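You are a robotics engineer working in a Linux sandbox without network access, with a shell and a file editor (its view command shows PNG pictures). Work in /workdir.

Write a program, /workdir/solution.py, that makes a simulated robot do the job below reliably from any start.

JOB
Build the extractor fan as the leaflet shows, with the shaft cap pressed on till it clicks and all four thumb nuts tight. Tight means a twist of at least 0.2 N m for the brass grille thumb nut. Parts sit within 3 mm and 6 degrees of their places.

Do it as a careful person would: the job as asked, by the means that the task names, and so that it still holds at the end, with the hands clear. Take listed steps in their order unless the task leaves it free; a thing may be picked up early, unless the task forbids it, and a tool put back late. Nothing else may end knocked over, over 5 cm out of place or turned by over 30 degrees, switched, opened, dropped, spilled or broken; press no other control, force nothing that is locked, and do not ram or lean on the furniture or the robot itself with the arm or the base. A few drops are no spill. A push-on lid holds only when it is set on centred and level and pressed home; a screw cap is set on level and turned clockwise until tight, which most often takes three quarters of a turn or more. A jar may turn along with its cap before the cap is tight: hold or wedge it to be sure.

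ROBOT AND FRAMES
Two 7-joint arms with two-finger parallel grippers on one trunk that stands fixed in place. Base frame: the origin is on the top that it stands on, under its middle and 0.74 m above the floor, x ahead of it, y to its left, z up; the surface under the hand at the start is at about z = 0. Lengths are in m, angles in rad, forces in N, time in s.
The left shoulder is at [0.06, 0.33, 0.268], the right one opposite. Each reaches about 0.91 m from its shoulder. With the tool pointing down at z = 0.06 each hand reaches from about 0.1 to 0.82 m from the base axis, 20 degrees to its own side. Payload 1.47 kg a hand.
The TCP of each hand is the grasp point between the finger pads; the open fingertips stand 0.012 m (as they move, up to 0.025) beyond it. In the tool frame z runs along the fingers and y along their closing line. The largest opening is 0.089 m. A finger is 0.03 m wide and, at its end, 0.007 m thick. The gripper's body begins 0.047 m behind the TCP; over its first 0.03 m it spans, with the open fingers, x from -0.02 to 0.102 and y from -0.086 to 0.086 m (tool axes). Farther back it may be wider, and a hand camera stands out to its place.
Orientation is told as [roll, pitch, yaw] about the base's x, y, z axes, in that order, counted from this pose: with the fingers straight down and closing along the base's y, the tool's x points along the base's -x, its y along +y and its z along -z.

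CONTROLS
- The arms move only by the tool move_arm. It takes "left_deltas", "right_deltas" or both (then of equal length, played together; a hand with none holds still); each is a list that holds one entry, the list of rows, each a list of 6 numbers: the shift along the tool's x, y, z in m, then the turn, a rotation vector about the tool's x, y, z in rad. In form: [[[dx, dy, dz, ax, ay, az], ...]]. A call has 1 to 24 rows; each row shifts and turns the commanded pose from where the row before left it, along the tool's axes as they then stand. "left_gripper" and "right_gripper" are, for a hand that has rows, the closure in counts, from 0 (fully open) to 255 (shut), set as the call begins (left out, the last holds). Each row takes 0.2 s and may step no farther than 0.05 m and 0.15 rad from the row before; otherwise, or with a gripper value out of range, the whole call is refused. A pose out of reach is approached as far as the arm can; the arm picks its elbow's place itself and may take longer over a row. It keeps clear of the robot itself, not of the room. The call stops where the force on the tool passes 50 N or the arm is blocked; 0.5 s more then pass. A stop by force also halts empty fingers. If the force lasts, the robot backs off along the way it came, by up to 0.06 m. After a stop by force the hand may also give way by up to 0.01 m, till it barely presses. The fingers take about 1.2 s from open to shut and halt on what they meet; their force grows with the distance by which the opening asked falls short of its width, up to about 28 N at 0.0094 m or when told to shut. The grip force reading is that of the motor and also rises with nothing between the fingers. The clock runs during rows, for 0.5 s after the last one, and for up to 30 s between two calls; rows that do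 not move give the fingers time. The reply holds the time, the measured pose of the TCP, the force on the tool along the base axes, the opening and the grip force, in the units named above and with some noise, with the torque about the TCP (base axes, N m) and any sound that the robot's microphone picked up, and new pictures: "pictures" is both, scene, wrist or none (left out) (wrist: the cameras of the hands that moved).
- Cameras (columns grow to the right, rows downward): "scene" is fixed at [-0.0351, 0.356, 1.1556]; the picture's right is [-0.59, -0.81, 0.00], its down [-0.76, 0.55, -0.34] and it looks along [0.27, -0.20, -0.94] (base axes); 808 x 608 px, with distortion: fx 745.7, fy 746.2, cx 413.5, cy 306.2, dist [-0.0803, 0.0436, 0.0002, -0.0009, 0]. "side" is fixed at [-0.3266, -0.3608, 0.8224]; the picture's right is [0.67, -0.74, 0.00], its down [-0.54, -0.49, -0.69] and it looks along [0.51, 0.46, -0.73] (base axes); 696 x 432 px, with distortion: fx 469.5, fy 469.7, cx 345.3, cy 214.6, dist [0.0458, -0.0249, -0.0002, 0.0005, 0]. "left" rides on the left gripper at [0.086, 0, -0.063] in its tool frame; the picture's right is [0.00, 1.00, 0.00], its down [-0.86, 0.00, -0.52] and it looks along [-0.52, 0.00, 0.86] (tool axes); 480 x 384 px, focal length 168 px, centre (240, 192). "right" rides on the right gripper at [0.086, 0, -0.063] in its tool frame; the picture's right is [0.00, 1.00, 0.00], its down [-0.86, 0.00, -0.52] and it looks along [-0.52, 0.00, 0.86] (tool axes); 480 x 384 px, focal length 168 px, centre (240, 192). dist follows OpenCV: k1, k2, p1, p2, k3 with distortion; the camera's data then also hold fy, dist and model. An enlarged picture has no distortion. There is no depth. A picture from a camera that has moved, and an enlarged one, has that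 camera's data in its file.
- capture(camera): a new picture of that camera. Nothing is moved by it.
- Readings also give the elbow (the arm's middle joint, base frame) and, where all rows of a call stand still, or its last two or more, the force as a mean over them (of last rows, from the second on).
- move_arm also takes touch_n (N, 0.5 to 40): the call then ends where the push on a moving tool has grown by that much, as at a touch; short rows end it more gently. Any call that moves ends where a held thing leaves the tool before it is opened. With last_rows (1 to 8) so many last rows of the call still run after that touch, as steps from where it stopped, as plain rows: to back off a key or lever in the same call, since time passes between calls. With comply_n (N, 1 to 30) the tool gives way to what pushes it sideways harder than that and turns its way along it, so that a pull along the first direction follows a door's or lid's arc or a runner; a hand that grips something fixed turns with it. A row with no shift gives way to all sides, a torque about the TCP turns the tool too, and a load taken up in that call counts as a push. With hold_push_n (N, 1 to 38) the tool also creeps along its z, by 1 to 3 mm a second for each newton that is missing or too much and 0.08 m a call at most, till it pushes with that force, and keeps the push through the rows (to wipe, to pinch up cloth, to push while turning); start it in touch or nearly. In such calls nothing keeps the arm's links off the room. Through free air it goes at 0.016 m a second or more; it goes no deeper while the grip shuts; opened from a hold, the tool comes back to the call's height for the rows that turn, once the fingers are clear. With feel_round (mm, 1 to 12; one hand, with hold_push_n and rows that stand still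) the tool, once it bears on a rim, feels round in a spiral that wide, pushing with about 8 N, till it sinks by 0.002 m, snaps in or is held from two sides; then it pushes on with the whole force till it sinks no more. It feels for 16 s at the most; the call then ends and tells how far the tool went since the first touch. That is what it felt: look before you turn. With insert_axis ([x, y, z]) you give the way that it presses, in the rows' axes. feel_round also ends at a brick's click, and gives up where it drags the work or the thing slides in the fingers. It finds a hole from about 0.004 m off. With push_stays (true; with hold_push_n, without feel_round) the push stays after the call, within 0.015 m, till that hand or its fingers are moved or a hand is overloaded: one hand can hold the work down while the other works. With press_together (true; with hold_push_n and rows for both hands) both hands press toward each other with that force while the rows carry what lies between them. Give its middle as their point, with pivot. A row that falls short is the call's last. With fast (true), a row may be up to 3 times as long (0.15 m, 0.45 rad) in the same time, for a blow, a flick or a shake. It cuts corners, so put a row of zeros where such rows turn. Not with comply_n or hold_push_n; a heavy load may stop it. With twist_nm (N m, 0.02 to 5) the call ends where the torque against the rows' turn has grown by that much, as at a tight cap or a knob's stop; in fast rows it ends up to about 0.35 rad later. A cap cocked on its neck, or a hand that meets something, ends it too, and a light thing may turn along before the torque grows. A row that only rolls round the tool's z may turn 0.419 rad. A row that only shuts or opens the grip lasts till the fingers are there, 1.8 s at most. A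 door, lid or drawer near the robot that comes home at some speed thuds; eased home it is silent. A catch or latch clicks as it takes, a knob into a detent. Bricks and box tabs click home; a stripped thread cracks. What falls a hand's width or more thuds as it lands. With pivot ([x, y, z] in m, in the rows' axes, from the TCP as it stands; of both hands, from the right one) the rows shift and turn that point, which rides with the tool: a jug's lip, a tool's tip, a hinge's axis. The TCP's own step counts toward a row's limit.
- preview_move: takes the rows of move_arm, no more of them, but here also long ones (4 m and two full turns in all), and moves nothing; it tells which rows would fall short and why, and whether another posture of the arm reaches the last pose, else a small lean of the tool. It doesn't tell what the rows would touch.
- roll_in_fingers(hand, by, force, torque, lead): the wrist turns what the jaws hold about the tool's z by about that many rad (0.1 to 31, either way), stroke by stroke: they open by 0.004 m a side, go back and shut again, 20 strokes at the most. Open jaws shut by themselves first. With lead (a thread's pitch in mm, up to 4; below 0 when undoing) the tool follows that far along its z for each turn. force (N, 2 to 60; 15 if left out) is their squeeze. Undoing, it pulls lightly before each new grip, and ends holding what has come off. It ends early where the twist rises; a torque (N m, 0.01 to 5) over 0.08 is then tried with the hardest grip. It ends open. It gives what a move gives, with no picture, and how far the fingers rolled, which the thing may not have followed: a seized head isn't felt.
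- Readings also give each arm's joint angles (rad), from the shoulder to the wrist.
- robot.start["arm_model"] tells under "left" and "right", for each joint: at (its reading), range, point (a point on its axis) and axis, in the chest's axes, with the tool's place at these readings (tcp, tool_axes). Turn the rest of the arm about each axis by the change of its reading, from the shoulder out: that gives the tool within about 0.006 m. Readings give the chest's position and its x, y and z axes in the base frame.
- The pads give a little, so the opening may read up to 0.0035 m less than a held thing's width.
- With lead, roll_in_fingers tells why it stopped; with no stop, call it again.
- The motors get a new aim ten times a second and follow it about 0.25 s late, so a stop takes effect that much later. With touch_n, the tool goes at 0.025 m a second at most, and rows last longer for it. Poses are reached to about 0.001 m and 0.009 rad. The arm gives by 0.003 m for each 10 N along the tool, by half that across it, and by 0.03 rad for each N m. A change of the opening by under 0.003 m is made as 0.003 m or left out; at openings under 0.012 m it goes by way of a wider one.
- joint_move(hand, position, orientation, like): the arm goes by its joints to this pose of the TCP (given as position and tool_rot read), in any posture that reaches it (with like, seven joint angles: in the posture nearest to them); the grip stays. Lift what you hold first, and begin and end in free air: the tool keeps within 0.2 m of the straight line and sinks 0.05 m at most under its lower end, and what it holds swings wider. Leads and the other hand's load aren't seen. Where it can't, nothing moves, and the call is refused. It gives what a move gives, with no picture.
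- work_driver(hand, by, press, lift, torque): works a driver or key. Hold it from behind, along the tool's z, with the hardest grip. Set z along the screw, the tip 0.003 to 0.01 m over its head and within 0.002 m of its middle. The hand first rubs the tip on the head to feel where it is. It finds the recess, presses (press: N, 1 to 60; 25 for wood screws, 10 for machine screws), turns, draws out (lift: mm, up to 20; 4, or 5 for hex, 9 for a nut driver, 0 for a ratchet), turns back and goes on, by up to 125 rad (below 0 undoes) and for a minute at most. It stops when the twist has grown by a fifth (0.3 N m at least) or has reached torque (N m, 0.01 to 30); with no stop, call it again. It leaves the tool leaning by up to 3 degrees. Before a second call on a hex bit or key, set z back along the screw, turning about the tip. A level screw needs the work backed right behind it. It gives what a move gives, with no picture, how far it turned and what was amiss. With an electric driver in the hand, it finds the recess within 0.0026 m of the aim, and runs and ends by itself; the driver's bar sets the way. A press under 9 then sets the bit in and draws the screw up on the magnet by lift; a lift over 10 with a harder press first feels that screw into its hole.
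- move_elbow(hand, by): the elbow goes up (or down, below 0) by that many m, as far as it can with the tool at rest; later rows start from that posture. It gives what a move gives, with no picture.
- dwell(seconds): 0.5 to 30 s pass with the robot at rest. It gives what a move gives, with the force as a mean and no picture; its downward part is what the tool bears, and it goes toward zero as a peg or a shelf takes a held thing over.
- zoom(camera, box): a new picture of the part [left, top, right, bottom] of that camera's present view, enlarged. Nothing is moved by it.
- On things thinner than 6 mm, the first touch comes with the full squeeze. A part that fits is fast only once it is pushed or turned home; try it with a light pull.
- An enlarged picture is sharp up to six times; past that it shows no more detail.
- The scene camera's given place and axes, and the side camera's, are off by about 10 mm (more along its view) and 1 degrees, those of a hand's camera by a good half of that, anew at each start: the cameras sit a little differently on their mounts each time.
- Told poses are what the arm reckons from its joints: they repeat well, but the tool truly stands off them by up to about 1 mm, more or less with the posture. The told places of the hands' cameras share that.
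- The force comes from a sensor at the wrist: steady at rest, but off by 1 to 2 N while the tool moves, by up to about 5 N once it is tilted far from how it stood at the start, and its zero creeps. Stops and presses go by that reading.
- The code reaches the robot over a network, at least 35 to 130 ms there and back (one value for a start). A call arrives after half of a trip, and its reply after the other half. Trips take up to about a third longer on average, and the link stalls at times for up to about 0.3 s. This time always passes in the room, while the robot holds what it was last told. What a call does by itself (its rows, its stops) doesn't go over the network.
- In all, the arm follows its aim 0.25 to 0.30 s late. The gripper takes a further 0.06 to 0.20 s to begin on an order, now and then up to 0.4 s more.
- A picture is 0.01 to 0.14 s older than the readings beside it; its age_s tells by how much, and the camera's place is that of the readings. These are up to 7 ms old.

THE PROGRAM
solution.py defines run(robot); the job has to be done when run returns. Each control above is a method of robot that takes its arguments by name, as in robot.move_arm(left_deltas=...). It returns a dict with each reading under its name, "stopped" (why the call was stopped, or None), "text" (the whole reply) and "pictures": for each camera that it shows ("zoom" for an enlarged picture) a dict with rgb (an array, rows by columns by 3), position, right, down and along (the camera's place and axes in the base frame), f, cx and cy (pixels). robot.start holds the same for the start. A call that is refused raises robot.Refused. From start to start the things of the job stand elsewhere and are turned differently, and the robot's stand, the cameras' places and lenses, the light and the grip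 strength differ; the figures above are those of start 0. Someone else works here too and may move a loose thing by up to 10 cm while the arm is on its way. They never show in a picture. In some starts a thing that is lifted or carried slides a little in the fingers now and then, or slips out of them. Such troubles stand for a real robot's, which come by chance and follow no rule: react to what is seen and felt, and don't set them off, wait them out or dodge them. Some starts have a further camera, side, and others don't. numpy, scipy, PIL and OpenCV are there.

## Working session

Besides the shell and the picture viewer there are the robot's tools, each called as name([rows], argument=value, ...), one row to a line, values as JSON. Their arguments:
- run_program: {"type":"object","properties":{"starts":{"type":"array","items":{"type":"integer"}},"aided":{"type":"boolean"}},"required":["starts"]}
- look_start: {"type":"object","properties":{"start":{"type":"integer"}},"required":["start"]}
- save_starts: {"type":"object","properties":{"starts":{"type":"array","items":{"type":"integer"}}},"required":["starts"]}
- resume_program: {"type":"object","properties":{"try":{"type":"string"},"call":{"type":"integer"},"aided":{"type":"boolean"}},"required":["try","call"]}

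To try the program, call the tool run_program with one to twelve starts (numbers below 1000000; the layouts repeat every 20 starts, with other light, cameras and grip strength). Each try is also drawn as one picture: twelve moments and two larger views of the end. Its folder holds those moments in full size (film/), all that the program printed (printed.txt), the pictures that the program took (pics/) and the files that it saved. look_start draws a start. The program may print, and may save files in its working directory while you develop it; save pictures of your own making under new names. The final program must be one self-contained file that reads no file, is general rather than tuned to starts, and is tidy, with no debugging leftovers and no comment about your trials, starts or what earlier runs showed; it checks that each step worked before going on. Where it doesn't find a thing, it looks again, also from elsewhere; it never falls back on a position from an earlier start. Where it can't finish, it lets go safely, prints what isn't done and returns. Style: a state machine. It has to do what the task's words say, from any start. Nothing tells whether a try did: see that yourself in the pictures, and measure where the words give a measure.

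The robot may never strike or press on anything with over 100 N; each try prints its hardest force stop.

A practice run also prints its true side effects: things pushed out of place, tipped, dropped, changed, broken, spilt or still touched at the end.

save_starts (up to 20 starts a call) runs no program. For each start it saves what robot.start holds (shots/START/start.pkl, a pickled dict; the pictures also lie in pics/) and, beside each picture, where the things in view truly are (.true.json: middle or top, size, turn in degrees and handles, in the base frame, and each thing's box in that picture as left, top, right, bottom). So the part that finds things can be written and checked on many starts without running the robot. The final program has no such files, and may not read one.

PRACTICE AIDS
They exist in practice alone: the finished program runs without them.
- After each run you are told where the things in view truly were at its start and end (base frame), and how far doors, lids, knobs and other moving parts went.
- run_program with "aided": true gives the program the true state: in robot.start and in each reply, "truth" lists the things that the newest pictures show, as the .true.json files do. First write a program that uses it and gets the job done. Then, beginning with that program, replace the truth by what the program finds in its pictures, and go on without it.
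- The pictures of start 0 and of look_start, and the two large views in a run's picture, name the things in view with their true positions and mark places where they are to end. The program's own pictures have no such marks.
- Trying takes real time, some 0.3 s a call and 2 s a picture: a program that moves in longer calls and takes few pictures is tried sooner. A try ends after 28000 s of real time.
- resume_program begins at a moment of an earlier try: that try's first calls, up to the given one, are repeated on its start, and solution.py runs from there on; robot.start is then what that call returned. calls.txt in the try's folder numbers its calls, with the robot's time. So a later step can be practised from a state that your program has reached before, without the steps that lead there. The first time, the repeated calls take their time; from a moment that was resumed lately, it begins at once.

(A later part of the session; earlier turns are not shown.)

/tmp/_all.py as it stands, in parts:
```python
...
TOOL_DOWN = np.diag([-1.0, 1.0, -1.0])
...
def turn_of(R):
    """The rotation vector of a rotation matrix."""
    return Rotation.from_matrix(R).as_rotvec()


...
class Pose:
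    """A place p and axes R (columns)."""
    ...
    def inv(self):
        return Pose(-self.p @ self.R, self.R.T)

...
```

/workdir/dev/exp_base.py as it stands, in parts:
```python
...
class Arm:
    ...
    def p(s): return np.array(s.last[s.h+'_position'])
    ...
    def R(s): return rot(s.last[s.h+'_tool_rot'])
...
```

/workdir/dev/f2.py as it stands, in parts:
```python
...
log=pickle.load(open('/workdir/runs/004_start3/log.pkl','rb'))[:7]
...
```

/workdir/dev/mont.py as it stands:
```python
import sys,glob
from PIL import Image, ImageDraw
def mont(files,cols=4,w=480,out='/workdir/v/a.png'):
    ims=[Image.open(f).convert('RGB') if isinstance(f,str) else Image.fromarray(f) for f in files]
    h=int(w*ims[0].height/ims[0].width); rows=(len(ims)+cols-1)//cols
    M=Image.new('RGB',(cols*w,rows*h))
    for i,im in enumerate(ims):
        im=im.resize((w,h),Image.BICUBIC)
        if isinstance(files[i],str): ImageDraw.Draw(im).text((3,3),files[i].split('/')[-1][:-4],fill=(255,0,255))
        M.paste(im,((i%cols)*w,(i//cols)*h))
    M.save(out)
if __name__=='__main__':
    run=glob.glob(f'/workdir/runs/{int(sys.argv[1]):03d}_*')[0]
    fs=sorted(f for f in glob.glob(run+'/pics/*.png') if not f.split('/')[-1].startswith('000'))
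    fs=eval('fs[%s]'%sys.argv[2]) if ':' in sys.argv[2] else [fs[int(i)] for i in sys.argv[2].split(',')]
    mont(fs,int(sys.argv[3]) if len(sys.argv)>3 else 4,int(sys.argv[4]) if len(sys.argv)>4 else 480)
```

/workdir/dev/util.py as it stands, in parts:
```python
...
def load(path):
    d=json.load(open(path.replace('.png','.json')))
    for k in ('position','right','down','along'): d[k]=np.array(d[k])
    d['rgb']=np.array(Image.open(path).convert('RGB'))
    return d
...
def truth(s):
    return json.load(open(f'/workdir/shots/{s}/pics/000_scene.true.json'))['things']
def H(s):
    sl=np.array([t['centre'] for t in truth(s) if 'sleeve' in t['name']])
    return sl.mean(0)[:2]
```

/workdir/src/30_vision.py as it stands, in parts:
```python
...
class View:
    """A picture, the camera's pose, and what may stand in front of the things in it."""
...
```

View /workdir/v/a.png

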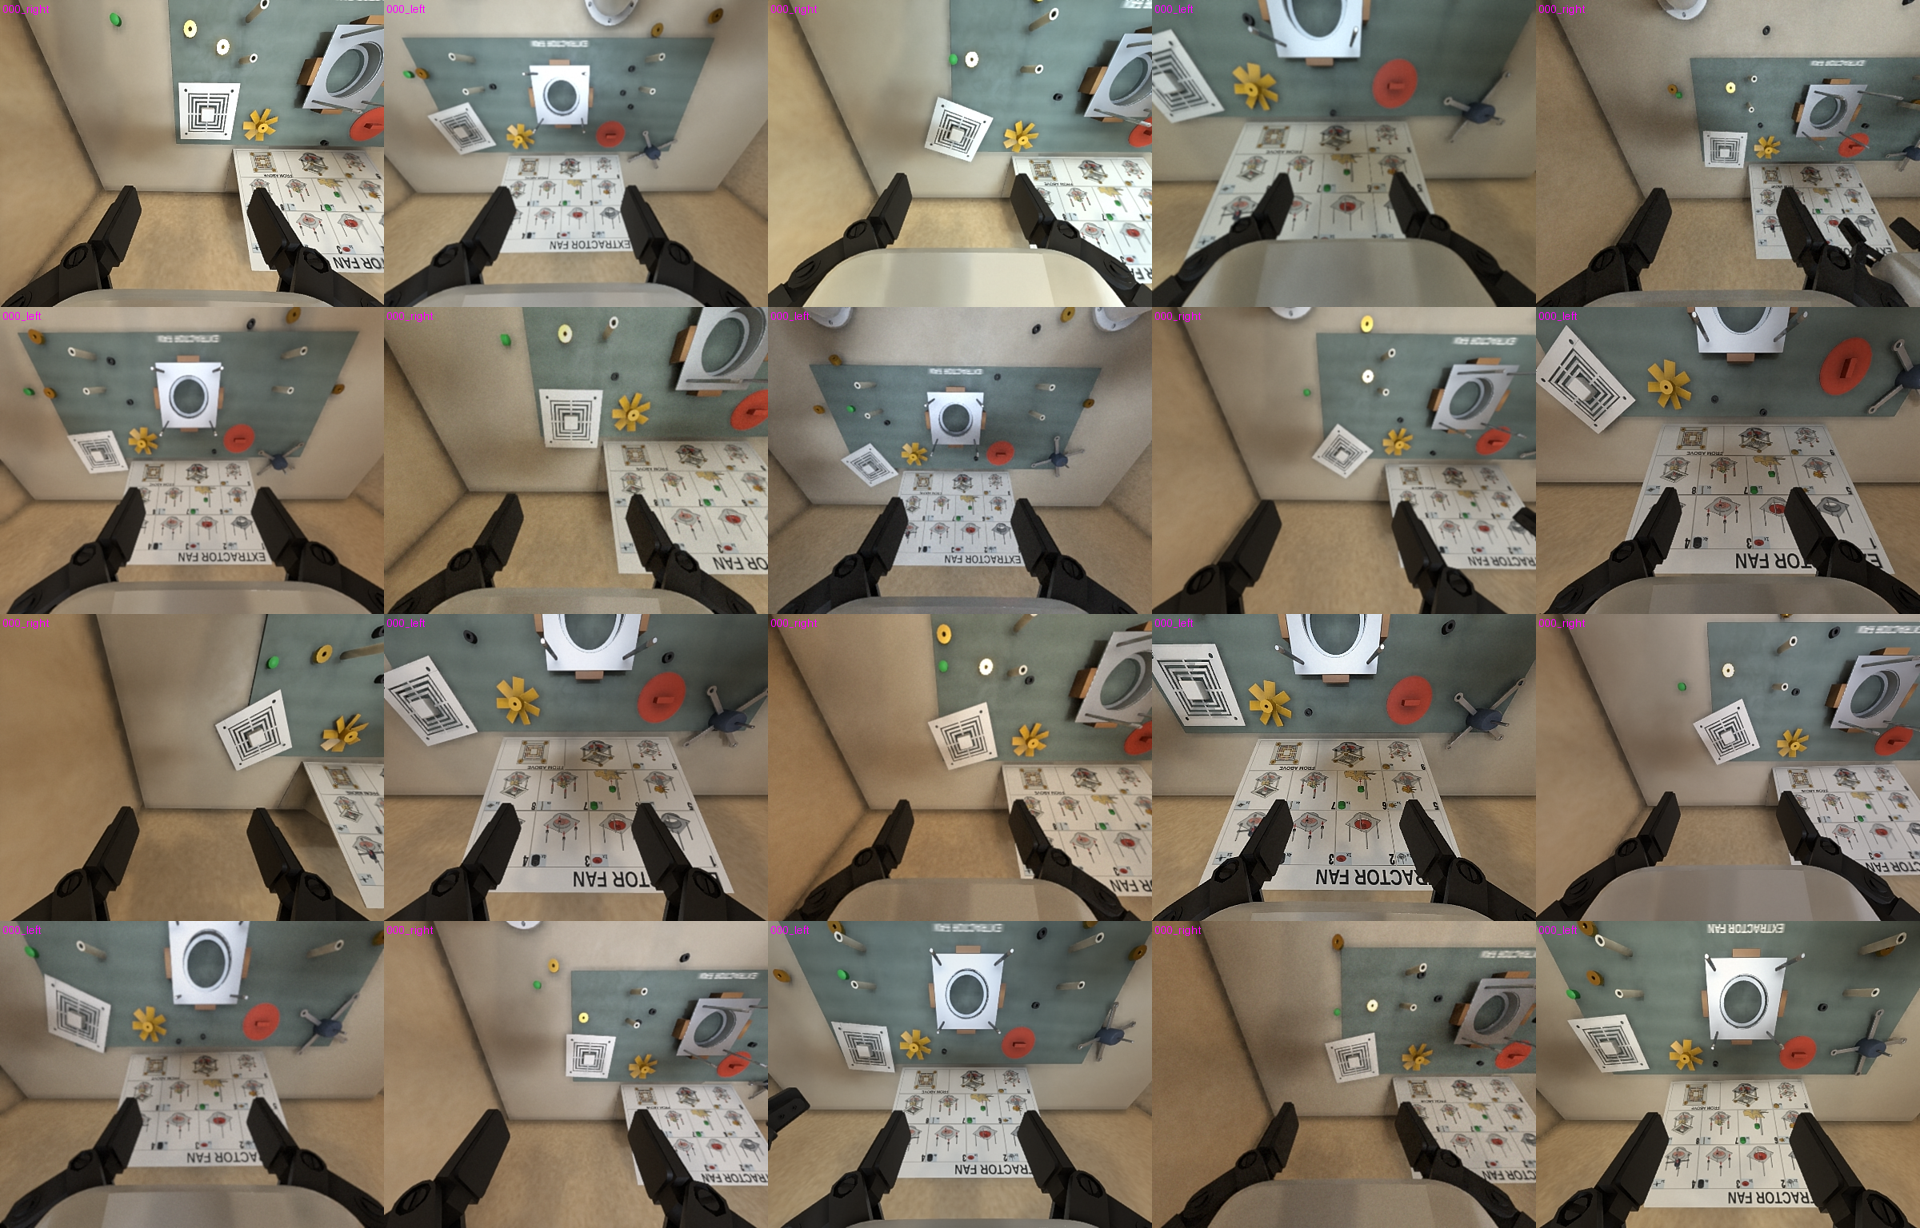

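```bash
cd /workdir && cat dev/util.py | head -40; python3 - <<'E'
import sys; sys.path.insert(0,'dev')
from lib import *
import util
for s in range(20):
    d=pickle.load(open(f'shots/{s}/start.pkl','rb'))
    row=[]
    for h in('left','right'):
        T=Pose(d[h+'_position'],Rotation.from_euler('xyz',d[h+'_tool_rot']).as_matrix()@TOOL_DOWN)
        v=View(d['pictures'][h]); M=T.inv()@v.told
        row.append(f"{M.p.round(3)} {M.R[:,2].round(2)} f{v.f[0]:.0f} {v.size.astype(int)} {v.dist}")
    print(s,row[0],'|',row[1][:52],d['chest position'],np.round(d['arm_model']['left']['point'][0],3),util.H(s).round(3),np.round(d['left_position'],2),np.round(d['right_position'],2))
print(d['pictures']['left'].keys()); print(d.keys())
E
```

```text
import numpy as np, cv2, json, pickle, glob
from PIL import Image
def load(path):
    d=json.load(open(path.replace('.png','.json')))
    for k in ('position','right','down','along'): d[k]=np.array(d[k])
    d['rgb']=np.array(Image.open(path).convert('RGB'))
    return d
def proj(p,X):
    R=np.array([p['right'],p['down'],p['along']])
    c=(np.asarray(X,float)-p['position'])@R.T
    x,y=c[...,0]/c[...,2],c[...,1]/c[...,2]
    if 'dist' in p:
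        k1,k2,p1,p2,k3=p['dist']; r2=x*x+y*y; s=1+k1*r2+k2*r2*r2+k3*r2**3
        x,y=x*s+2*p1*x*y+p2*(r2+2*x*x),y*s+p1*(r2+2*y*y)+2*p2*x*y
    return np.stack([p['cx']+p['f']*x,p['cy']+p.get('fy',p['f'])*y],-1),c[...,2]
def ortho(p,x0,x1,y0,y1,res,z=0):
    xs=np.arange(x1,x0,-res); ys=np.arange(y1,y0,-res)
    X,Y=np.meshgrid(xs,ys,indexing='ij')
    uv,d=proj(p,np.stack([X,Y,X*0+z],-1))
    uv[d<0.01]=-100
    return cv2.remap(p['rgb'],uv[...,0].astype('f4'),uv[...,1].astype('f4'),cv2.INTER_LINEAR)
def truth(s):
    return json.load(open(f'/workdir/shots/{s}/pics/000_scene.true.json'))['things']
def H(s):
    sl=np.array([t['centre'] for t in truth(s) if 'sleeve' in t['name']])
    return sl.mean(0)[:2]
0 [ 0.086 -0.    -0.063] [-0.52  0.    0.86] f168 [480 384] None | [ 0.086 -0.    -0.063] [-0.52 -0.    0.86] f168 [480 [0.0, 0.0, 0.2682] [0.06 0.33 0.  ] [0.225 0.21 ] [0.39 0.24 0.33] [ 0.37 -0.13  0.32]
1 [ 0.087  0.    -0.063] [-0.52 -0.    0.86] f168 [480 384] None | [ 0.086  0.001 -0.064] [-0.52 -0.    0.85] f168 [480 [0.0001, 0.0001, 0.2681] [0.06 0.33 0.  ] [0.225 0.21 ] [0.31 0.24 0.38] [ 0.32 -0.05  0.37]
2 [ 0.086 -0.    -0.063] [-0.52  0.    0.86] f168 [480 384] None | [ 0.086 -0.    -0.063] [-0.52  0.    0.86] f168 [480 [0.0001, -0.0, 0.268] [0.06 0.33 0.  ] [0.275 0.06 ] [0.38 0.1  0.31] [ 0.4  -0.31  0.29]
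3 [ 0.086 -0.    -0.063] [-0.52 -0.    0.86] f168 [480 384] None | [ 0.086 -0.    -0.063] [-0.52 -0.    0.86] f168 [480 [0.0001, -0.0001, 0.2681] [0.06 0.33 0.  ] [ 0.275 -0.04 ] [0.51 0.   0.27] [ 0.41 -0.49  0.36]
4 [ 0.085  0.    -0.063] [-0.52  0.    0.86] f168 [480 384] None | [ 0.086 -0.    -0.063] [-0.52  0.    0.85] f168 [480 [-0.0001, 0.0, 0.2679] [0.06 0.33 0.  ] [0.275 0.06 ] [0.46 0.03 0.3 ] [ 0.31 -0.24  0.38]
5 [ 0.087  0.    -0.063] [-0.52 -0.    0.86] f168 [480 384] None | [ 0.087  0.    -0.064] [-0.52 -0.    0.86] f168 [480 [-0.0001, -0.0, 0.268] [0.06 0.33 0.  ] [0.275 0.11 ] [0.37 0.12 0.36] [ 0.34 -0.19  0.34]
6 [ 0.087 -0.    -0.063] [-0.52 -0.    0.86] f168 [480 384] None | [ 0.087  0.    -0.064] [-0.52 -0.    0.86] f168 [480 [0.0001, 0.0002, 0.2679] [0.06 0.33 0.  ] [0.225 0.11 ] [0.38 0.1  0.29] [ 0.43 -0.18  0.3 ]
7 [ 0.086 -0.    -0.063] [-0.52  0.    0.86] f168 [480 384] None | [ 0.086 -0.    -0.064] [-0.52  0.    0.86] f168 [480 [-0.0, -0.0002, 0.268] [0.06 0.33 0.  ] [ 0.275 -0.04 ] [ 0.32 -0.03  0.38] [ 0.42 -0.47  0.37]
8 [ 0.086 -0.    -0.063] [-0.52  0.    0.86] f168 [480 384] None | [ 0.087 -0.001 -0.063] [-0.52  0.    0.86] f168 [480 [0.0002, -0.0, 0.2681] [0.06 0.33 0.  ] [0.225 0.11 ] [0.44 0.15 0.27] [ 0.32 -0.22  0.36]
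9 [ 0.086  0.    -0.064] [-0.52 -0.    0.86] f168 [480 384] None | [ 0.086  0.001 -0.064] [-0.52  0.    0.86] f168 [480 [-0.0, -0.0, 0.2681] [0.06 0.33 0.  ] [0.225 0.11 ] [0.48 0.09 0.28] [ 0.39 -0.24  0.32]
10 [ 0.086  0.001 -0.063] [-0.52  0.    0.86] f168 [480 384] None | [ 0.086  0.    -0.064] [-0.52  0.    0.86] f168 [480 [-0.0, -0.0, 0.2682] [0.06 0.33 0.  ] [0.275 0.06 ] [0.39 0.03 0.34] [ 0.45 -0.46  0.28]
11 [ 0.086 -0.    -0.063] [-0.52  0.    0.86] f168 [480 384] None | [ 0.086 -0.    -0.064] [-0.52 -0.    0.86] f168 [480 [-0.0002, 0.0001, 0.2681] [0.06 0.33 0.  ] [0.225 0.01 ] [ 0.46 -0.01  0.28] [ 0.35 -0.39  0.36]
12 [ 0.086 -0.    -0.063] [-0.52  0.    0.86] f168 [480 384] None | [ 0.087 -0.001 -0.064] [-0.52  0.    0.86] f168 [480 [0.0001, 0.0002, 0.2681] [0.06 0.33 0.  ] [0.275 0.16 ] [0.39 0.24 0.28] [ 0.43 -0.18  0.29]
13 [ 0.087  0.    -0.063] [-0.52 -0.    0.86] f168 [480 384] None | [ 0.087  0.    -0.064] [-0.52 -0.    0.86] f168 [480 [0.0001, 0.0, 0.2679] [0.06 0.33 0.  ] [0.225 0.01 ] [0.46 0.03 0.28] [ 0.36 -0.29  0.37]
14 [ 0.087 -0.    -0.063] [-0.52  0.    0.86] f168 [480 384] None | [ 0.087 -0.    -0.064] [-0.52  0.    0.86] f168 [480 [0.0, -0.0002, 0.2679] [0.06 0.33 0.  ] [0.275 0.11 ] [0.37 0.14 0.33] [ 0.4  -0.24  0.33]
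15 [ 0.086  0.    -0.063] [-0.52 -0.    0.86] f168 [480 384] None | [ 0.087  0.    -0.064] [-0.52  0.    0.86] f168 [480 [0.0001, 0.0, 0.2681] [0.06 0.33 0.  ] [0.275 0.06 ] [0.46 0.03 0.34] [ 0.37 -0.28  0.35]
16 [ 0.086 -0.    -0.063] [-0.52 -0.    0.86] f168 [480 384] None | [ 0.086  0.    -0.064] [-0.52 -0.    0.86] f168 [480 [0.0001, 0.0001, 0.2679] [0.06 0.33 0.  ] [0.275 0.16 ] [0.38 0.09 0.31] [ 0.32 -0.22  0.37]
17 [ 0.087 -0.001 -0.063] [-0.52  0.    0.86] f168 [480 384] None | [ 0.086  0.    -0.064] [-0.52  0.    0.86] f168 [480 [-0.0001, 0.0, 0.268] [0.06 0.33 0.  ] [0.225 0.16 ] [0.36 0.15 0.35] [ 0.38 -0.09  0.3 ]
18 [ 0.087  0.    -0.063] [-0.52  0.    0.86] f168 [480 384] None | [ 0.087  0.    -0.064] [-0.52  0.    0.86] f168 [480 [-0.0, -0.0001, 0.2679] [0.06 0.33 0.  ] [0.275 0.11 ] [0.32 0.05 0.38] [ 0.37 -0.27  0.34]
19 [ 0.086  0.001 -0.063] [-0.52  0.    0.86] f168 [480 384] None | [ 0.086  0.001 -0.064] [-0.52  0.    0.86] f168 [480 [-0.0, -0.0, 0.268] [0.06 0.33 0.  ] [0.275 0.06 ] [0.39 0.03 0.31] [ 0.38 -0.27  0.36]
dict_keys(['position', 'right', 'down', 'along', 'f', 'cx', 'cy', 'age_s', 'rgb'])
dict_keys(['stopped', 'text', 'time', 'left_position', 'left_tool_rot', 'left_wrist_force', 'left_torque', 'left_width', 'left_gripper_force', 'left_joint angles', 'left_elbow', 'right_position', 'right_tool_rot', 'right_wrist_force', 'right_torque', 'right_width', 'right_gripper_force', 'right_joint angles', 'right_elbow', 'chest position', 'chest axes', 'pictures', 'arm_model'])
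```

```bash
cd /workdir && python3 - <<'E'
import sys; sys.path.insert(0,'dev')
from lib import *
L=pickle.load(open('runs/012_start3/log.pkl','rb'))+pickle.load(open('runs/010_start3/log.pkl','rb'))
ims=[]
for tag,h,p,R,w,pic in L:
    v=View(pic); M=Pose(p,R).inv()@v.told
    print(tag,M.p.round(4),turn_of(M.R).round(4),v.f)
    ims.append(np.clip(255*(v.rgb/255.)**0.6,0,255).astype('u1'))
mont(ims,4,480)
E
```

```text
peg [ 0.0868 -0.0001 -0.0631] [-0.4337 -0.4229  1.532 ] [1007.6 1007.6]
grommet lifted [ 0.0865  0.0006 -0.0638] [-0.4267 -0.4282  1.5279] [995.2 995.2]
gr above [ 0.0858  0.0003 -0.0642] [-0.4244 -0.4276  1.5289] [948.3 948.3]
gr on [ 0.0859  0.0005 -0.0638] [-0.4256 -0.4275  1.5284] [883.4 883.4]
nut lifted [ 0.0868  0.0003 -0.064 ] [-0.4277 -0.4274  1.5292] [1007.6 1007.6]
nut above [ 0.0862  0.0004 -0.0637] [-0.4253 -0.4273  1.5286] [948.3 948.3]
cap lifted [ 0.0867 -0.0001 -0.0638] [-0.4274 -0.4263  1.5285] [1007.6 1007.6]
cap above [ 0.0859  0.0004 -0.0636] [-0.425  -0.4272  1.5282] [948.3 948.3]
cap pressed [ 0.0858  0.0003 -0.0637] [-0.425  -0.4281  1.5284] [1007.6 1007.6]
cap on [ 0.0861  0.0004 -0.0636] [-0.4255 -0.4271  1.5283] [905.7 905.7]
grille lifted [ 0.086   0.0005 -0.0636] [-0.4257 -0.4272  1.5289] [221.6 221.6]
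nut lifted [ 0.0869  0.0003 -0.0635] [-0.4271 -0.4273  1.5287] [1007.6 1007.6]
nut [ 0.0861 -0.0006 -0.0636] [-0.4266 -0.425   1.5282] [739.5 739.5]
nut [ 0.0859 -0.0003 -0.0636] [-0.4265 -0.4242  1.53  ] [739.5 739.5]
nut [ 0.0867  0.0001 -0.0637] [-0.4269 -0.4262  1.5296] [739.5 739.5]
```

View /workdir/v/a.png

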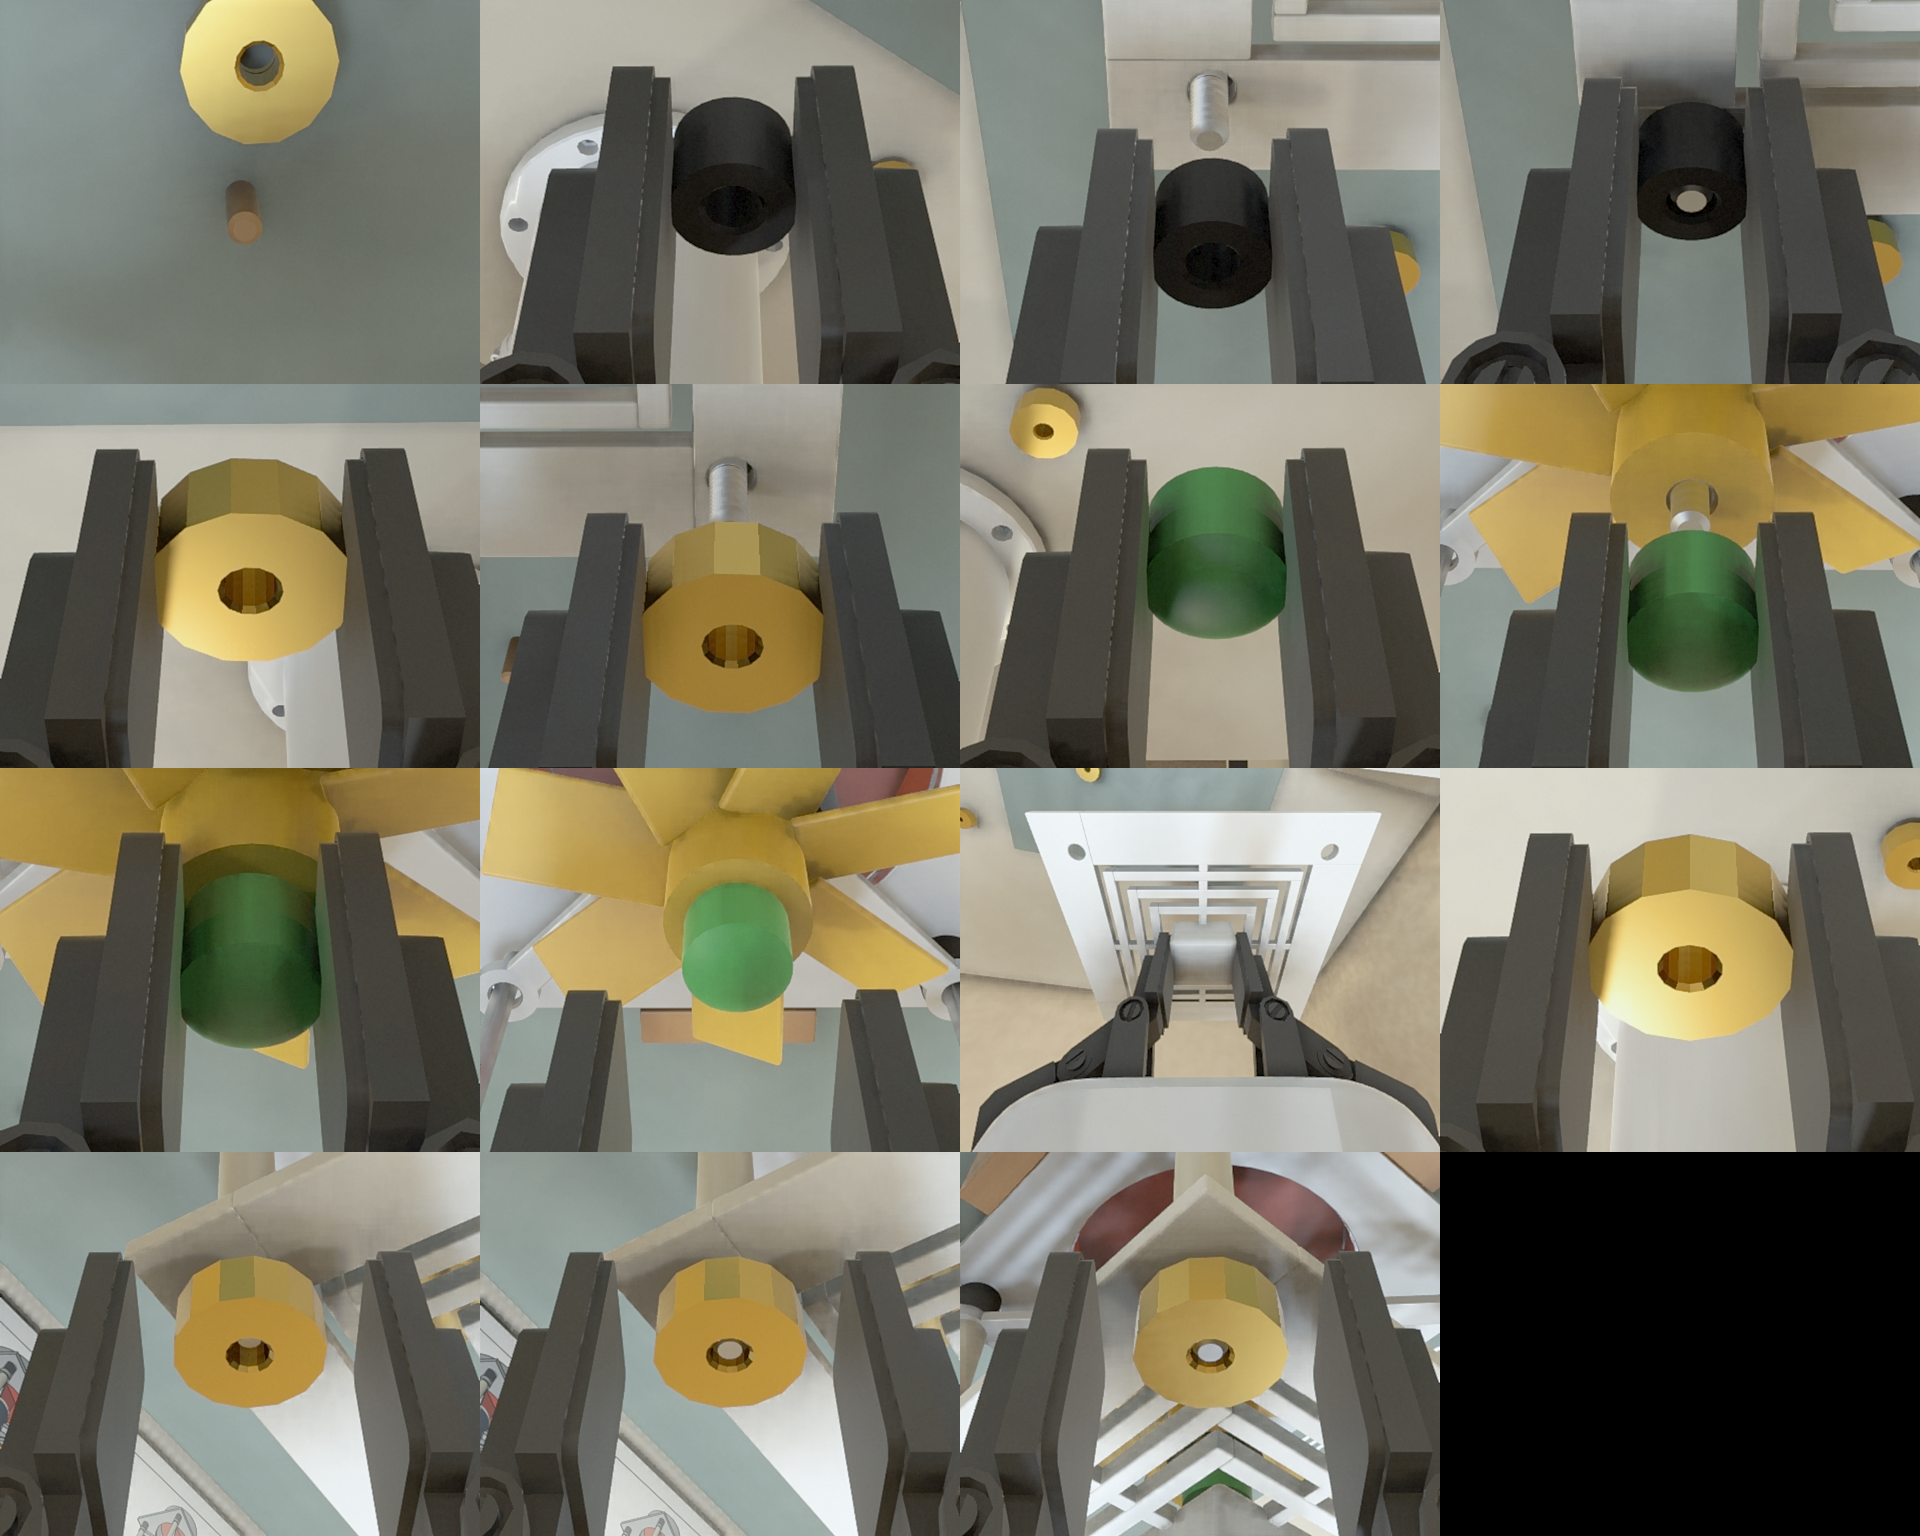

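```bash
cd /workdir && python3 - <<'E'
import sys; sys.path.insert(0,'dev')
from lib import *
import util
d=pickle.load(open(f'shots/0/start.pkl','rb'))
for h in('left','right'): print(h,d['arm_model'][h]['range'])
print(d['arm_model']['left'].keys()); print(d['text'][:200])
for s in range(20):
    H=np.r_[util.H(s)+[0.055,0],0]
    print(s,H[:2].round(2),' '.join(f"{t['name'].split()[-1][:4]}{(np.array(t['centre'])-H)[:2].round(2)}y{t['yaw']:.0f}t{t['tilt']}" for t in util.truth(s) if t['name'].split()[-1] in('flap','motor','impeller','grille')))
mont([f'shots/{s}/pics/000_side.png' for s in range(20) if os.path.exists(f'shots/{s}/pics/000_side.png')][:9],3,640)
print([s for s in range(20) if os.path.exists(f'shots/{s}/pics/000_side.png')])
E
```

```text
left [[-3.05433, 3.05433], [-2.02458, 2.05949], [-3.05433, 3.05433], [-0.05236, 3.15905], [-3.05433, 3.05433], [-1.65806, 3.10669], [-3.05433, 3.05433]]
right [[-3.05433, 3.05433], [-2.02458, 2.05949], [-3.05433, 3.05433], [-0.05236, 3.15905], [-3.05433, 3.05433], [-1.65806, 3.10669], [-3.05433, 3.05433]]
dict_keys(['at', 'range', 'point', 'axis', 'slides', 'tcp', 'tool_axes'])
time: 0.0
left_position: [0.3933, 0.2438, 0.3311]
left_tool_rot: [0.0, 0.0, -0.002]
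left_wrist_force: [0.0, 0.0, 0.0]
left_torque: [0.0, 0.0, 0.0]
left_width: 0.0889
left_gripper_force: 0.1
left_joint
0 [0.28 0.21] flap[0.13 0.16]y-90t0 moto[0.12 0.4 ]y-29t13 impe[ 0.13 -0.15]y-90t0 gril[ 0.1 -0.3]y-90t0
1 [0.28 0.21] flap[0.13 0.16]y-90t0 moto[0.19 0.31]y-105t0 impe[ 0.13 -0.15]y-90t0 gril[ 0.11 -0.34]y-74t0
2 [0.33 0.06] flap[0.12 0.16]y-90t0 moto[0.01 0.39]y-114t0 impe[ 0.14 -0.2 ]y97t0 gril[ 0.13 -0.38]y-20t0
3 [ 0.33 -0.04] flap[0.12 0.16]y-90t0 moto[0.18 0.36]y27t0 impe[ 0.13 -0.15]y-90t0 gril[ 0.12 -0.33]y12t0
4 [0.33 0.06] flap[0.12 0.16]y-90t0 moto[0.15 0.38]y-35t0 impe[ 0.13 -0.15]y-90t0 gril[ 0.14 -0.3 ]y-93t0
5 [0.33 0.11] flap[0.12 0.16]y-90t0 moto[0.21 0.3 ]y17t14 impe[ 0.13 -0.15]y-90t0 gril[ 0.18 -0.31]y-84t0
6 [0.28 0.11] flap[0.13 0.16]y-90t0 moto[0.17 0.34]y-121t0 impe[ 0.13 -0.15]y-90t0 gril[ 0.15 -0.3 ]y89t0
7 [ 0.33 -0.04] flap[0.12 0.16]y-90t0 moto[0.14 0.36]y-113t0 impe[ 0.13 -0.15]y-90t0 gril[ 0.19 -0.33]y117t0
8 [0.28 0.11] flap[0.13 0.16]y-90t0 moto[0.14 0.35]y-25t0 impe[ 0.13 -0.15]y-90t0 gril[ 0.18 -0.33]y142t0
9 [0.28 0.11] flap[0.1  0.22]y-176t0 moto[0.11 0.36]y97t0 impe[ 0.13 -0.15]y-90t0 gril[ 0.14 -0.34]y123t0
10 [0.33 0.06] flap[0.1  0.21]y-128t0 moto[0.14 0.38]y114t0 impe[ 0.13 -0.15]y-90t0 gril[ 0.14 -0.36]y-60t0
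11 [0.28 0.01] flap[0.13 0.16]y-90t0 moto[0.17 0.31]y180t0 impe[ 0.13 -0.15]y-90t0 gril[ 0.14 -0.36]y105t0
12 [0.33 0.16] flap[0.12 0.16]y-90t0 moto[0.19 0.34]y-2t0 impe[ 0.13 -0.15]y-90t0 gril[ 0.13 -0.32]y-72t0
13 [0.28 0.01] flap[0.13 0.16]y-90t0 moto[0.16 0.33]y102t0 impe[ 0.13 -0.15]y-90t0 gril[ 0.1 -0.3]y-90t0
14 [0.33 0.11] flap[0.12 0.16]y-90t0 moto[0.12 0.34]y162t0 impe[ 0.13 -0.15]y-90t0 gril[ 0.11 -0.35]y25t0
15 [0.33 0.06] flap[0.12 0.16]y-90t0 moto[0.14 0.33]y18t0 impe[ 0.13 -0.15]y-90t0 gril[ 0.11 -0.34]y-116t0
16 [0.33 0.16] flap[0.12 0.16]y-90t0 moto[0.2  0.34]y131t13 impe[ 0.13 -0.15]y-90t0 gril[ 0.1  -0.34]y-93t0
17 [0.28 0.16] flap[0.13 0.16]y-90t0 moto[0.1  0.41]y155t12 impe[ 0.13 -0.15]y-90t0 gril[ 0.14 -0.3 ]y175t0
18 [0.33 0.11] flap[0.12 0.16]y-90t0 moto[0.17 0.36]y-63t0 impe[ 0.13 -0.15]y-90t0 gril[ 0.14 -0.35]y-77t0
19 [0.33 0.06] flap[0.12 0.16]y-90t0 moto[0.1  0.33]y56t0 impe[ 0.13 -0.15]y-90t0 gril[ 0.1  -0.35]y-175t0
[0, 1, 2, 3, 4, 5, 6, 7, 8, 9, 10, 11, 12, 13, 14, 15, 16, 17, 18, 19]
```

View /workdir/v/a.png

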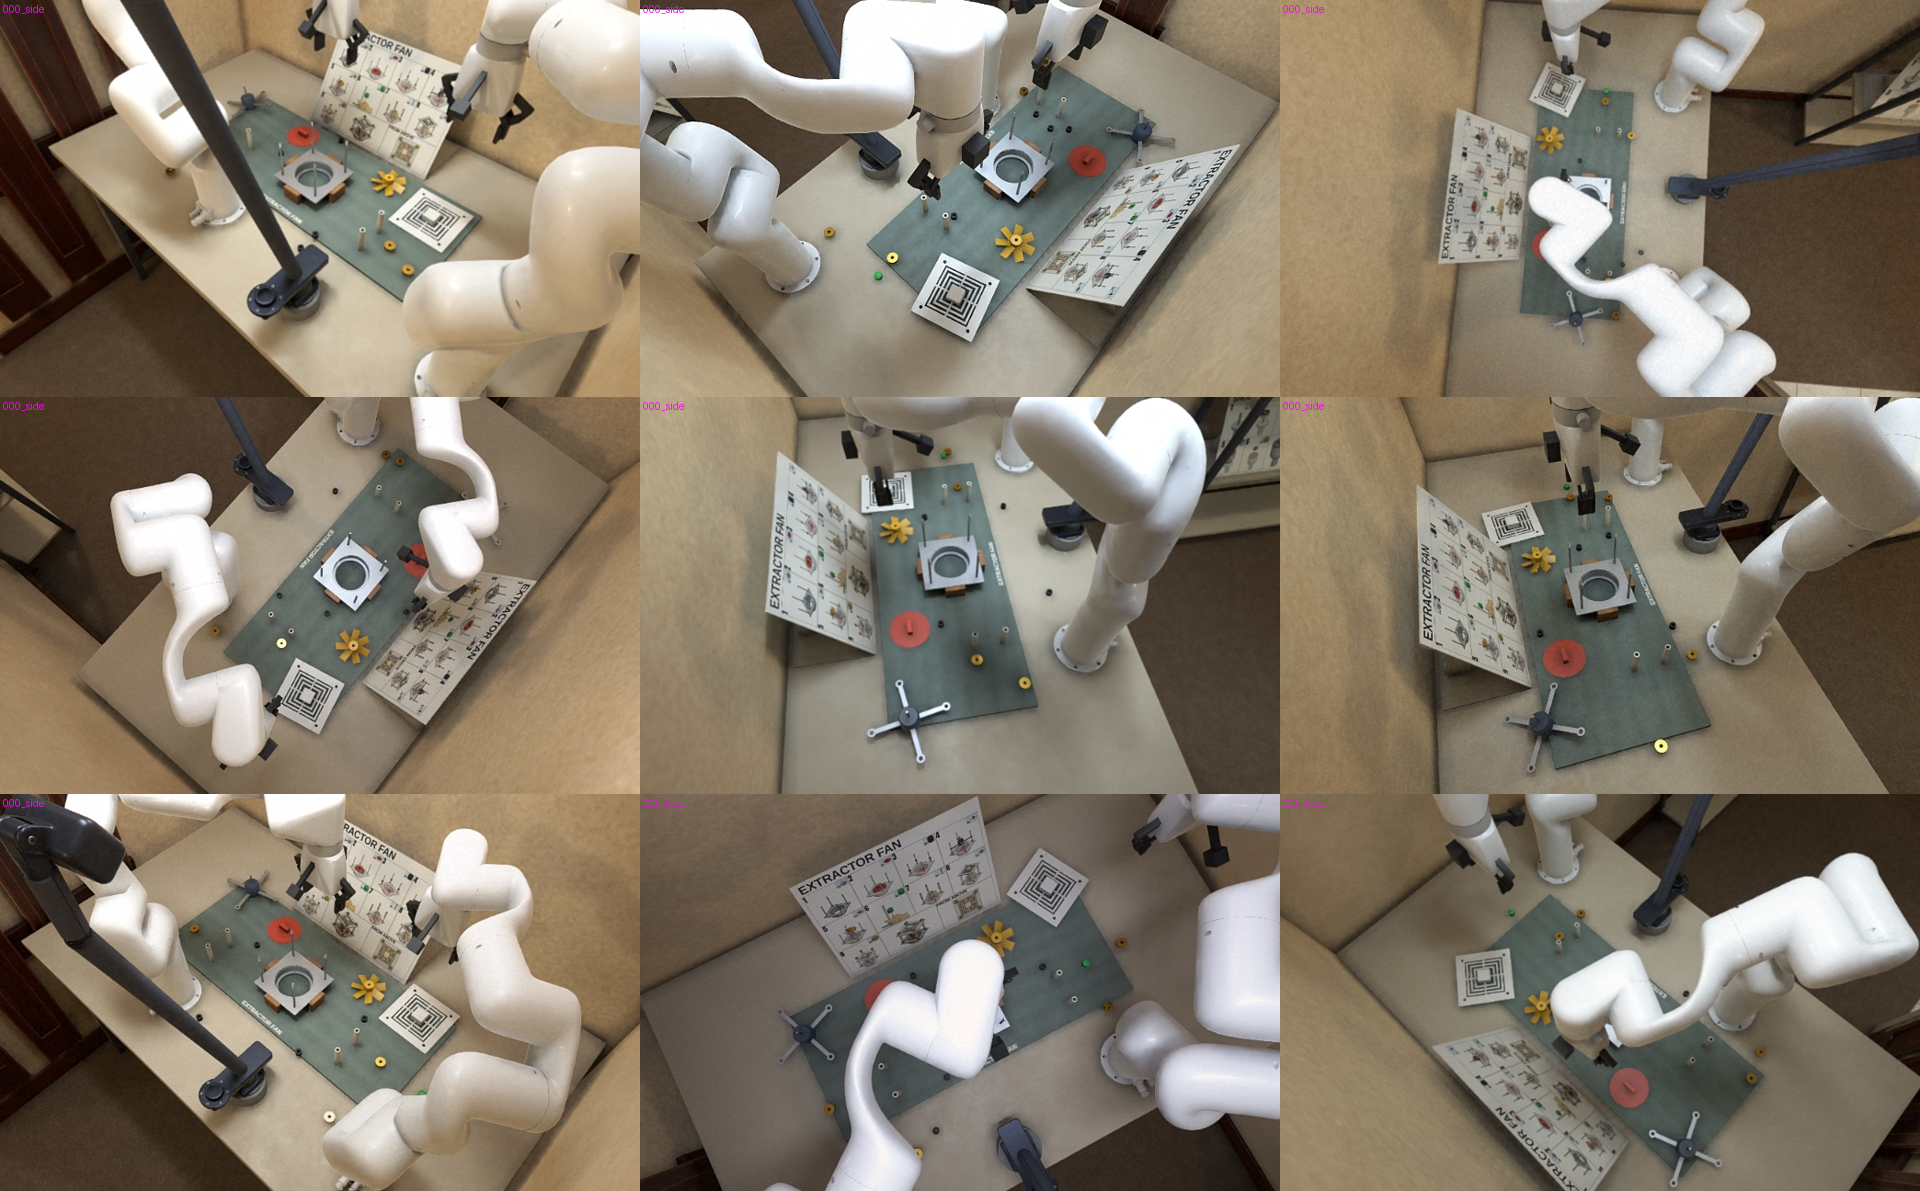

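```bash
cd /workdir && cat dev/f1.py dev/f2.py; python3 - <<'E'
import sys; sys.path.insert(0,'dev')
from lib import *
for r in (4,5,6,7,8,9):
    L=pickle.load(open(f'runs/00{r}_start3/log.pkl','rb'))
    print(r,len(L),[l[0] if isinstance(l,tuple) else type(l) for l in L])
E
```

```text
exec(open('/workdir/dev/lib.py').read())
log=pickle.load(open('/workdir/runs/004_start3/log.pkl','rb'))[:7]
log+=[(p,R,pic) for n,h,p,R,pic in pickle.load(open('/workdir/runs/005_start3/log.pkl','rb')) if n=='stud']
V=[View(p) for _,_,p in log]
def shape(x):
    half,s,ztop,zst,bore,led,zl,sd=x
    return [Box((-half,-half,-0.001),(half,half,0)),Ring(bore,0)]+[Cylinder(sd,0,zst,(a*s,b*s),rims=(True,False)) for a in(-1,1) for b in (-1,1)]+[Ring(0.0036,zst+0.0012,(a*s,b*s)) for a in(-1,1) for b in (-1,1)]+[Ring(led,zl)]
def make(x):
    for v in V:
        v.camera=v.told@Pose(x[:3],turn(x[3:6]))
        yield v,shape(x[9:]),upright((x[6],x[7],x[11]),x[8])
x=np.array([0,0,0,0,0,0,0.32,-0.04,0,0.075,0.058,0.04,0.105,0.102,0.086,-0.022,0.006])
st=[2e-4]*3+[1e-3]*3+[2e-4,2e-4,1e-3]+[2e-4]*8
V0=V; V=V0[:7]
x,s=dimfit(make,x,V,st,reaches=(20,16,12,12,8,6),free=[0,1,2,3,4,5,6,7,8,11]); print(x)
x,s=dimfit(make,x,V,st); print(x,s)
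V=V0
x,s=dimfit(make,x,V,st,reaches=(8,6,4,3,2,2)); print(x,s)
mont([draw(v,[(sh,p)]) for v,sh,p in make(x)][2:],4,500)
exec(open('/workdir/dev/lib.py').read())
log=pickle.load(open('/workdir/runs/004_start3/log.pkl','rb'))[:7]
L5=pickle.load(open('/workdir/runs/005_start3/log.pkl','rb'))
log+=[(p,R,pic) for n,h,p,R,pic in L5 if n=='stud']
V=[View(p) for _,_,p in log]
def shape(x):
    half,s,ztop,zst,bore,led,zl,sd=x
    return [Box((-half,-half,-0.001),(half,half,0)),Ring(bore,0)]+[Cylinder(sd,0,zst,(a*s,b*s),rims=(True,False)) for a in(-1,1) for b in (-1,1)]+[Ring(0.0036,zst+0.0012,(a*s,b*s)) for a in(-1,1) for b in (-1,1)]
def make(x):
    for v in V:
        v.camera=v.told@Pose(x[:3],turn(x[3:6]))
        yield v,shape(x[9:]),upright((x[6],x[7],x[11]),x[8])
x=np.array([0.0015,0.0056,-0.0124,-0.003,0.0086,0.0079,0.33,-0.04,0,0.075,0.058,0.043,0.105,0.102,0.086,-0.022,0.006])
st=[2e-4]*3+[1e-3]*3+[2e-4,2e-4,1e-3]+[2e-4]*8
x,s=dimfit(make,x,V,st,reaches=(6,4,3,2,2)); print(x)
x[10]=0.058
x,s=dimfit(make,x,V,st,reaches=(6,4,3,2,2),free=[i for i in range(17) if i!=10]); print(x)
mL=Pose(x[:3],turn(x[3:6]))
G={}
for n,h,p,R,pic in L5: G.setdefault(n,[]).append(View(pic,mL if h=='left' else Pose()))
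ims=[]
def part(name,shape,d0,p,yaw,fix=(),each=False,reaches=(20,14,10,8,6,4,3,2,2)):
    Vs=G[name]; nd=len(d0); n=len(Vs)
    def make(x):
        for i,v in enumerate(Vs):
            o=nd+4*(i if each else 0)
            yield v,shape(*x[:nd]),upright(x[o:o+3],x[o+3])
    x=np.array(list(d0)+(list(p)+[np.radians(yaw)])*(n if each else 1)); st=[2e-4]*nd+[4e-4,4e-4,4e-4,4e-3]*(n if each else 1)
    x,s=dimfit(make,x,Vs,st,reaches=reaches[:4],free=list(range(nd,len(x))),verbose=False)
    x,s=dimfit(make,x,Vs,st,reaches=reaches[2:],free=[i for i in range(len(x)) if i not in fix])
    print(name,x*1000)
    ims.extend(draw(v,[(sh,p)]) for v,sh,p in make(x))
part('flap',lambda D,t,a,b,h:[Cylinder(D,0,t),Box((-a/2,-b/2,t),(a/2,b/2,h))],(0.098,0.003,0.036,0.013,0.021),(0.455,0.12,0.009),-90,fix=(1,))
c=[(a,b) for a in(-1,1) for b in(-1,1)]
part('motor',lambda D,h,sd,sh,z0,z1,w,s,eD,hD,e0,e1:[Cylinder(D,0,h),Cylinder(sd,h,sh)]+[Box((0.01,-w/2,z0),(s*1.414-eD/2+0.001,w/2,z1),np.pi/4+k*np.pi/2) for k in range(4)]+[Cylinder(eD,e0,e1,(a*s,b*s)) for a,b in c]+[Ring(hD,e1,(a*s,b*s)) for a,b in c],(0.038,0.045,0.006,0.075,0.010,0.014,0.009,0.058,0.017,0.008,0.010,0.014),(0.512,0.323,0.009),27,fix=(3,))
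part('sleeve',lambda D,h,d:[Cylinder(D,0,h),Ring(d,h)],(0.013,0.072,0.007),(0.31,0.19,0.009),0,fix=(1,))
mR=Pose()
print([ (n,v.project(np.array(p))) for n,p in (('imp',(0.46,-0.19,0.035)),('grommet',(0.348,-0.165,0.021)),('nut',(0.305,-0.309,0.023)),('cap',(0.278,-0.462,0.015)),('grille',(0.449,-0.372,0.029))) for v in G[n]])
obs=[('imp',0,(0.46,-0.19,0.035),(1804,501)),('imp',1,(0.46,-0.19,0.035),(205,821)),('grille',0,(0.449,-0.372,0.029),(602,806)),('grille',1,(0.449,-0.372,0.029),(1002,807)),('grommet',0,(0.348,-0.165,0.021),(1407,815)),('nut',0,(0.305,-0.309,0.023),(1807,821)),('cap',0,(0.278,-0.462,0.012),(212,1132)),('cap',1,(0.278,-0.462,0.012),(608,1129))]
from scipy.optimize import least_squares
def r(x):
    o=[]
    for n,i,P,u in obs:
        v=G[n][i]; v.camera=v.told@Pose(x[:3],turn(x[3:])); o+=list((v.project(np.array(P))-np.array([u[0]%400,u[1]%320])*1.2)*v.pixel(P)/0.0005)
    return np.r_[o,x[:3]/0.006,x[3:]/0.01]
o=least_squares(r,np.zeros(6)); print(o.x,o.fun)
part('imp',lambda D,h,d:[Cylinder(D,h-0.008,h,rims=(0,1)),Ring(d,h)],(0.026,0.026,0.007),(0.46,-0.19,0.009),0,fix=(1,))
part('grille',lambda A,t,s,d,b,h:[Box((-A,-A,0),(A,A,t)),Box((-b,-b,t),(b,b,h))]+[Ring(d,t,(a*s,b_*s)) for a,b_ in c],(0.075,0.004,0.058,0.0075,0.016,0.02),(0.449,-0.372,0.009),12,fix=(0,1),each=True)
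part('grommet',lambda D,h,d:[Cylinder(D,0,h),Ring(d,h)],(0.016,0.012,0.007),(0.348,-0.165,0.009),0,fix=(0,))
part('nut',lambda D,h,d:[Cylinder(D,0,h),Ring(d,h)],(0.026,0.014,0.007),(0.305,-0.309,0.009),0,fix=(0,))
part('cap',lambda D,h:[Cylinder(D,0,h)],(0.018,0.012),(0.278,-0.462,0.0),0,fix=(0,),each=True)
mont([ims[i] for i in (0,1,2,3,6,8,10,11)],4,500)
4 13 [array([ 0.3102, -0.0403,  0.2198]), array([ 0.31  , -0.0395,  0.2197]), array([ 0.3097, -0.0399,  0.22  ]), array([ 0.3099, -0.0396,  0.2202]), array([0.2599, 0.0097, 0.2403]), array([0.3596, 0.0097, 0.2402]), array([ 0.2497, -0.0996,  0.2198]), array([ 0.3099, -0.0403,  0.2401]), array([ 0.3099, -0.0402,  0.24  ]), array([ 0.3099, -0.0403,  0.24  ]), array([ 0.3099, -0.0403,  0.2399]), array([ 0.3099, -0.0403,  0.2399]), array([ 0.3099, -0.0403,  0.2399])]
5 17 ['stud', 'stud', 'stud', 'flap', 'flap', 'motor', 'motor', 'sleeve', 'sleeve', 'imp', 'imp', 'grille', 'grille', 'grommet', 'nut', 'cap', 'cap']
6 24 ['flap gripped', 'flap lifted', 'flap above', 'flap in', 'grommet gripped', 'grommet lifted', 'grommet above', 'grommet in', 'grommet gripped', 'grommet lifted', 'grommet above', 'grommet in', 'grommet gripped', 'grommet lifted', 'grommet above', 'grommet in', 'grommet gripped', 'grommet lifted', 'grommet above', 'grommet in', 'motor gripped', 'motor lifted', 'motor above', 'motor in']
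7 33 ['imp gripped', 'imp lifted', 'imp above', 'imp in', 'imp on', 'cap gripped', 'cap lifted', 'cap above', 'cap in', 'cap pressed', 'cap on', 'sleeve gripped', 'sleeve above', 'sleeve in', 'sleeve gripped', 'sleeve above', 'sleeve in', 'sleeve gripped', 'sleeve above', 'sleeve in', 'sleeve gripped', 'sleeve above', 'sleeve in', 'grille gripped', 'grille lifted', 'grille above', 'grille in', 'grille on', 'nut gripped', 'nut lifted', 'nut side', 'nut above', 'nut in']
8 7 ['shaft', 'shaft', 'shaft', 'shaft', 'imp gripped', 'imp lifted', 'imp side']
9 5 ['imp lifted', 'in', 'let go', 'let go', 'imp on']
```

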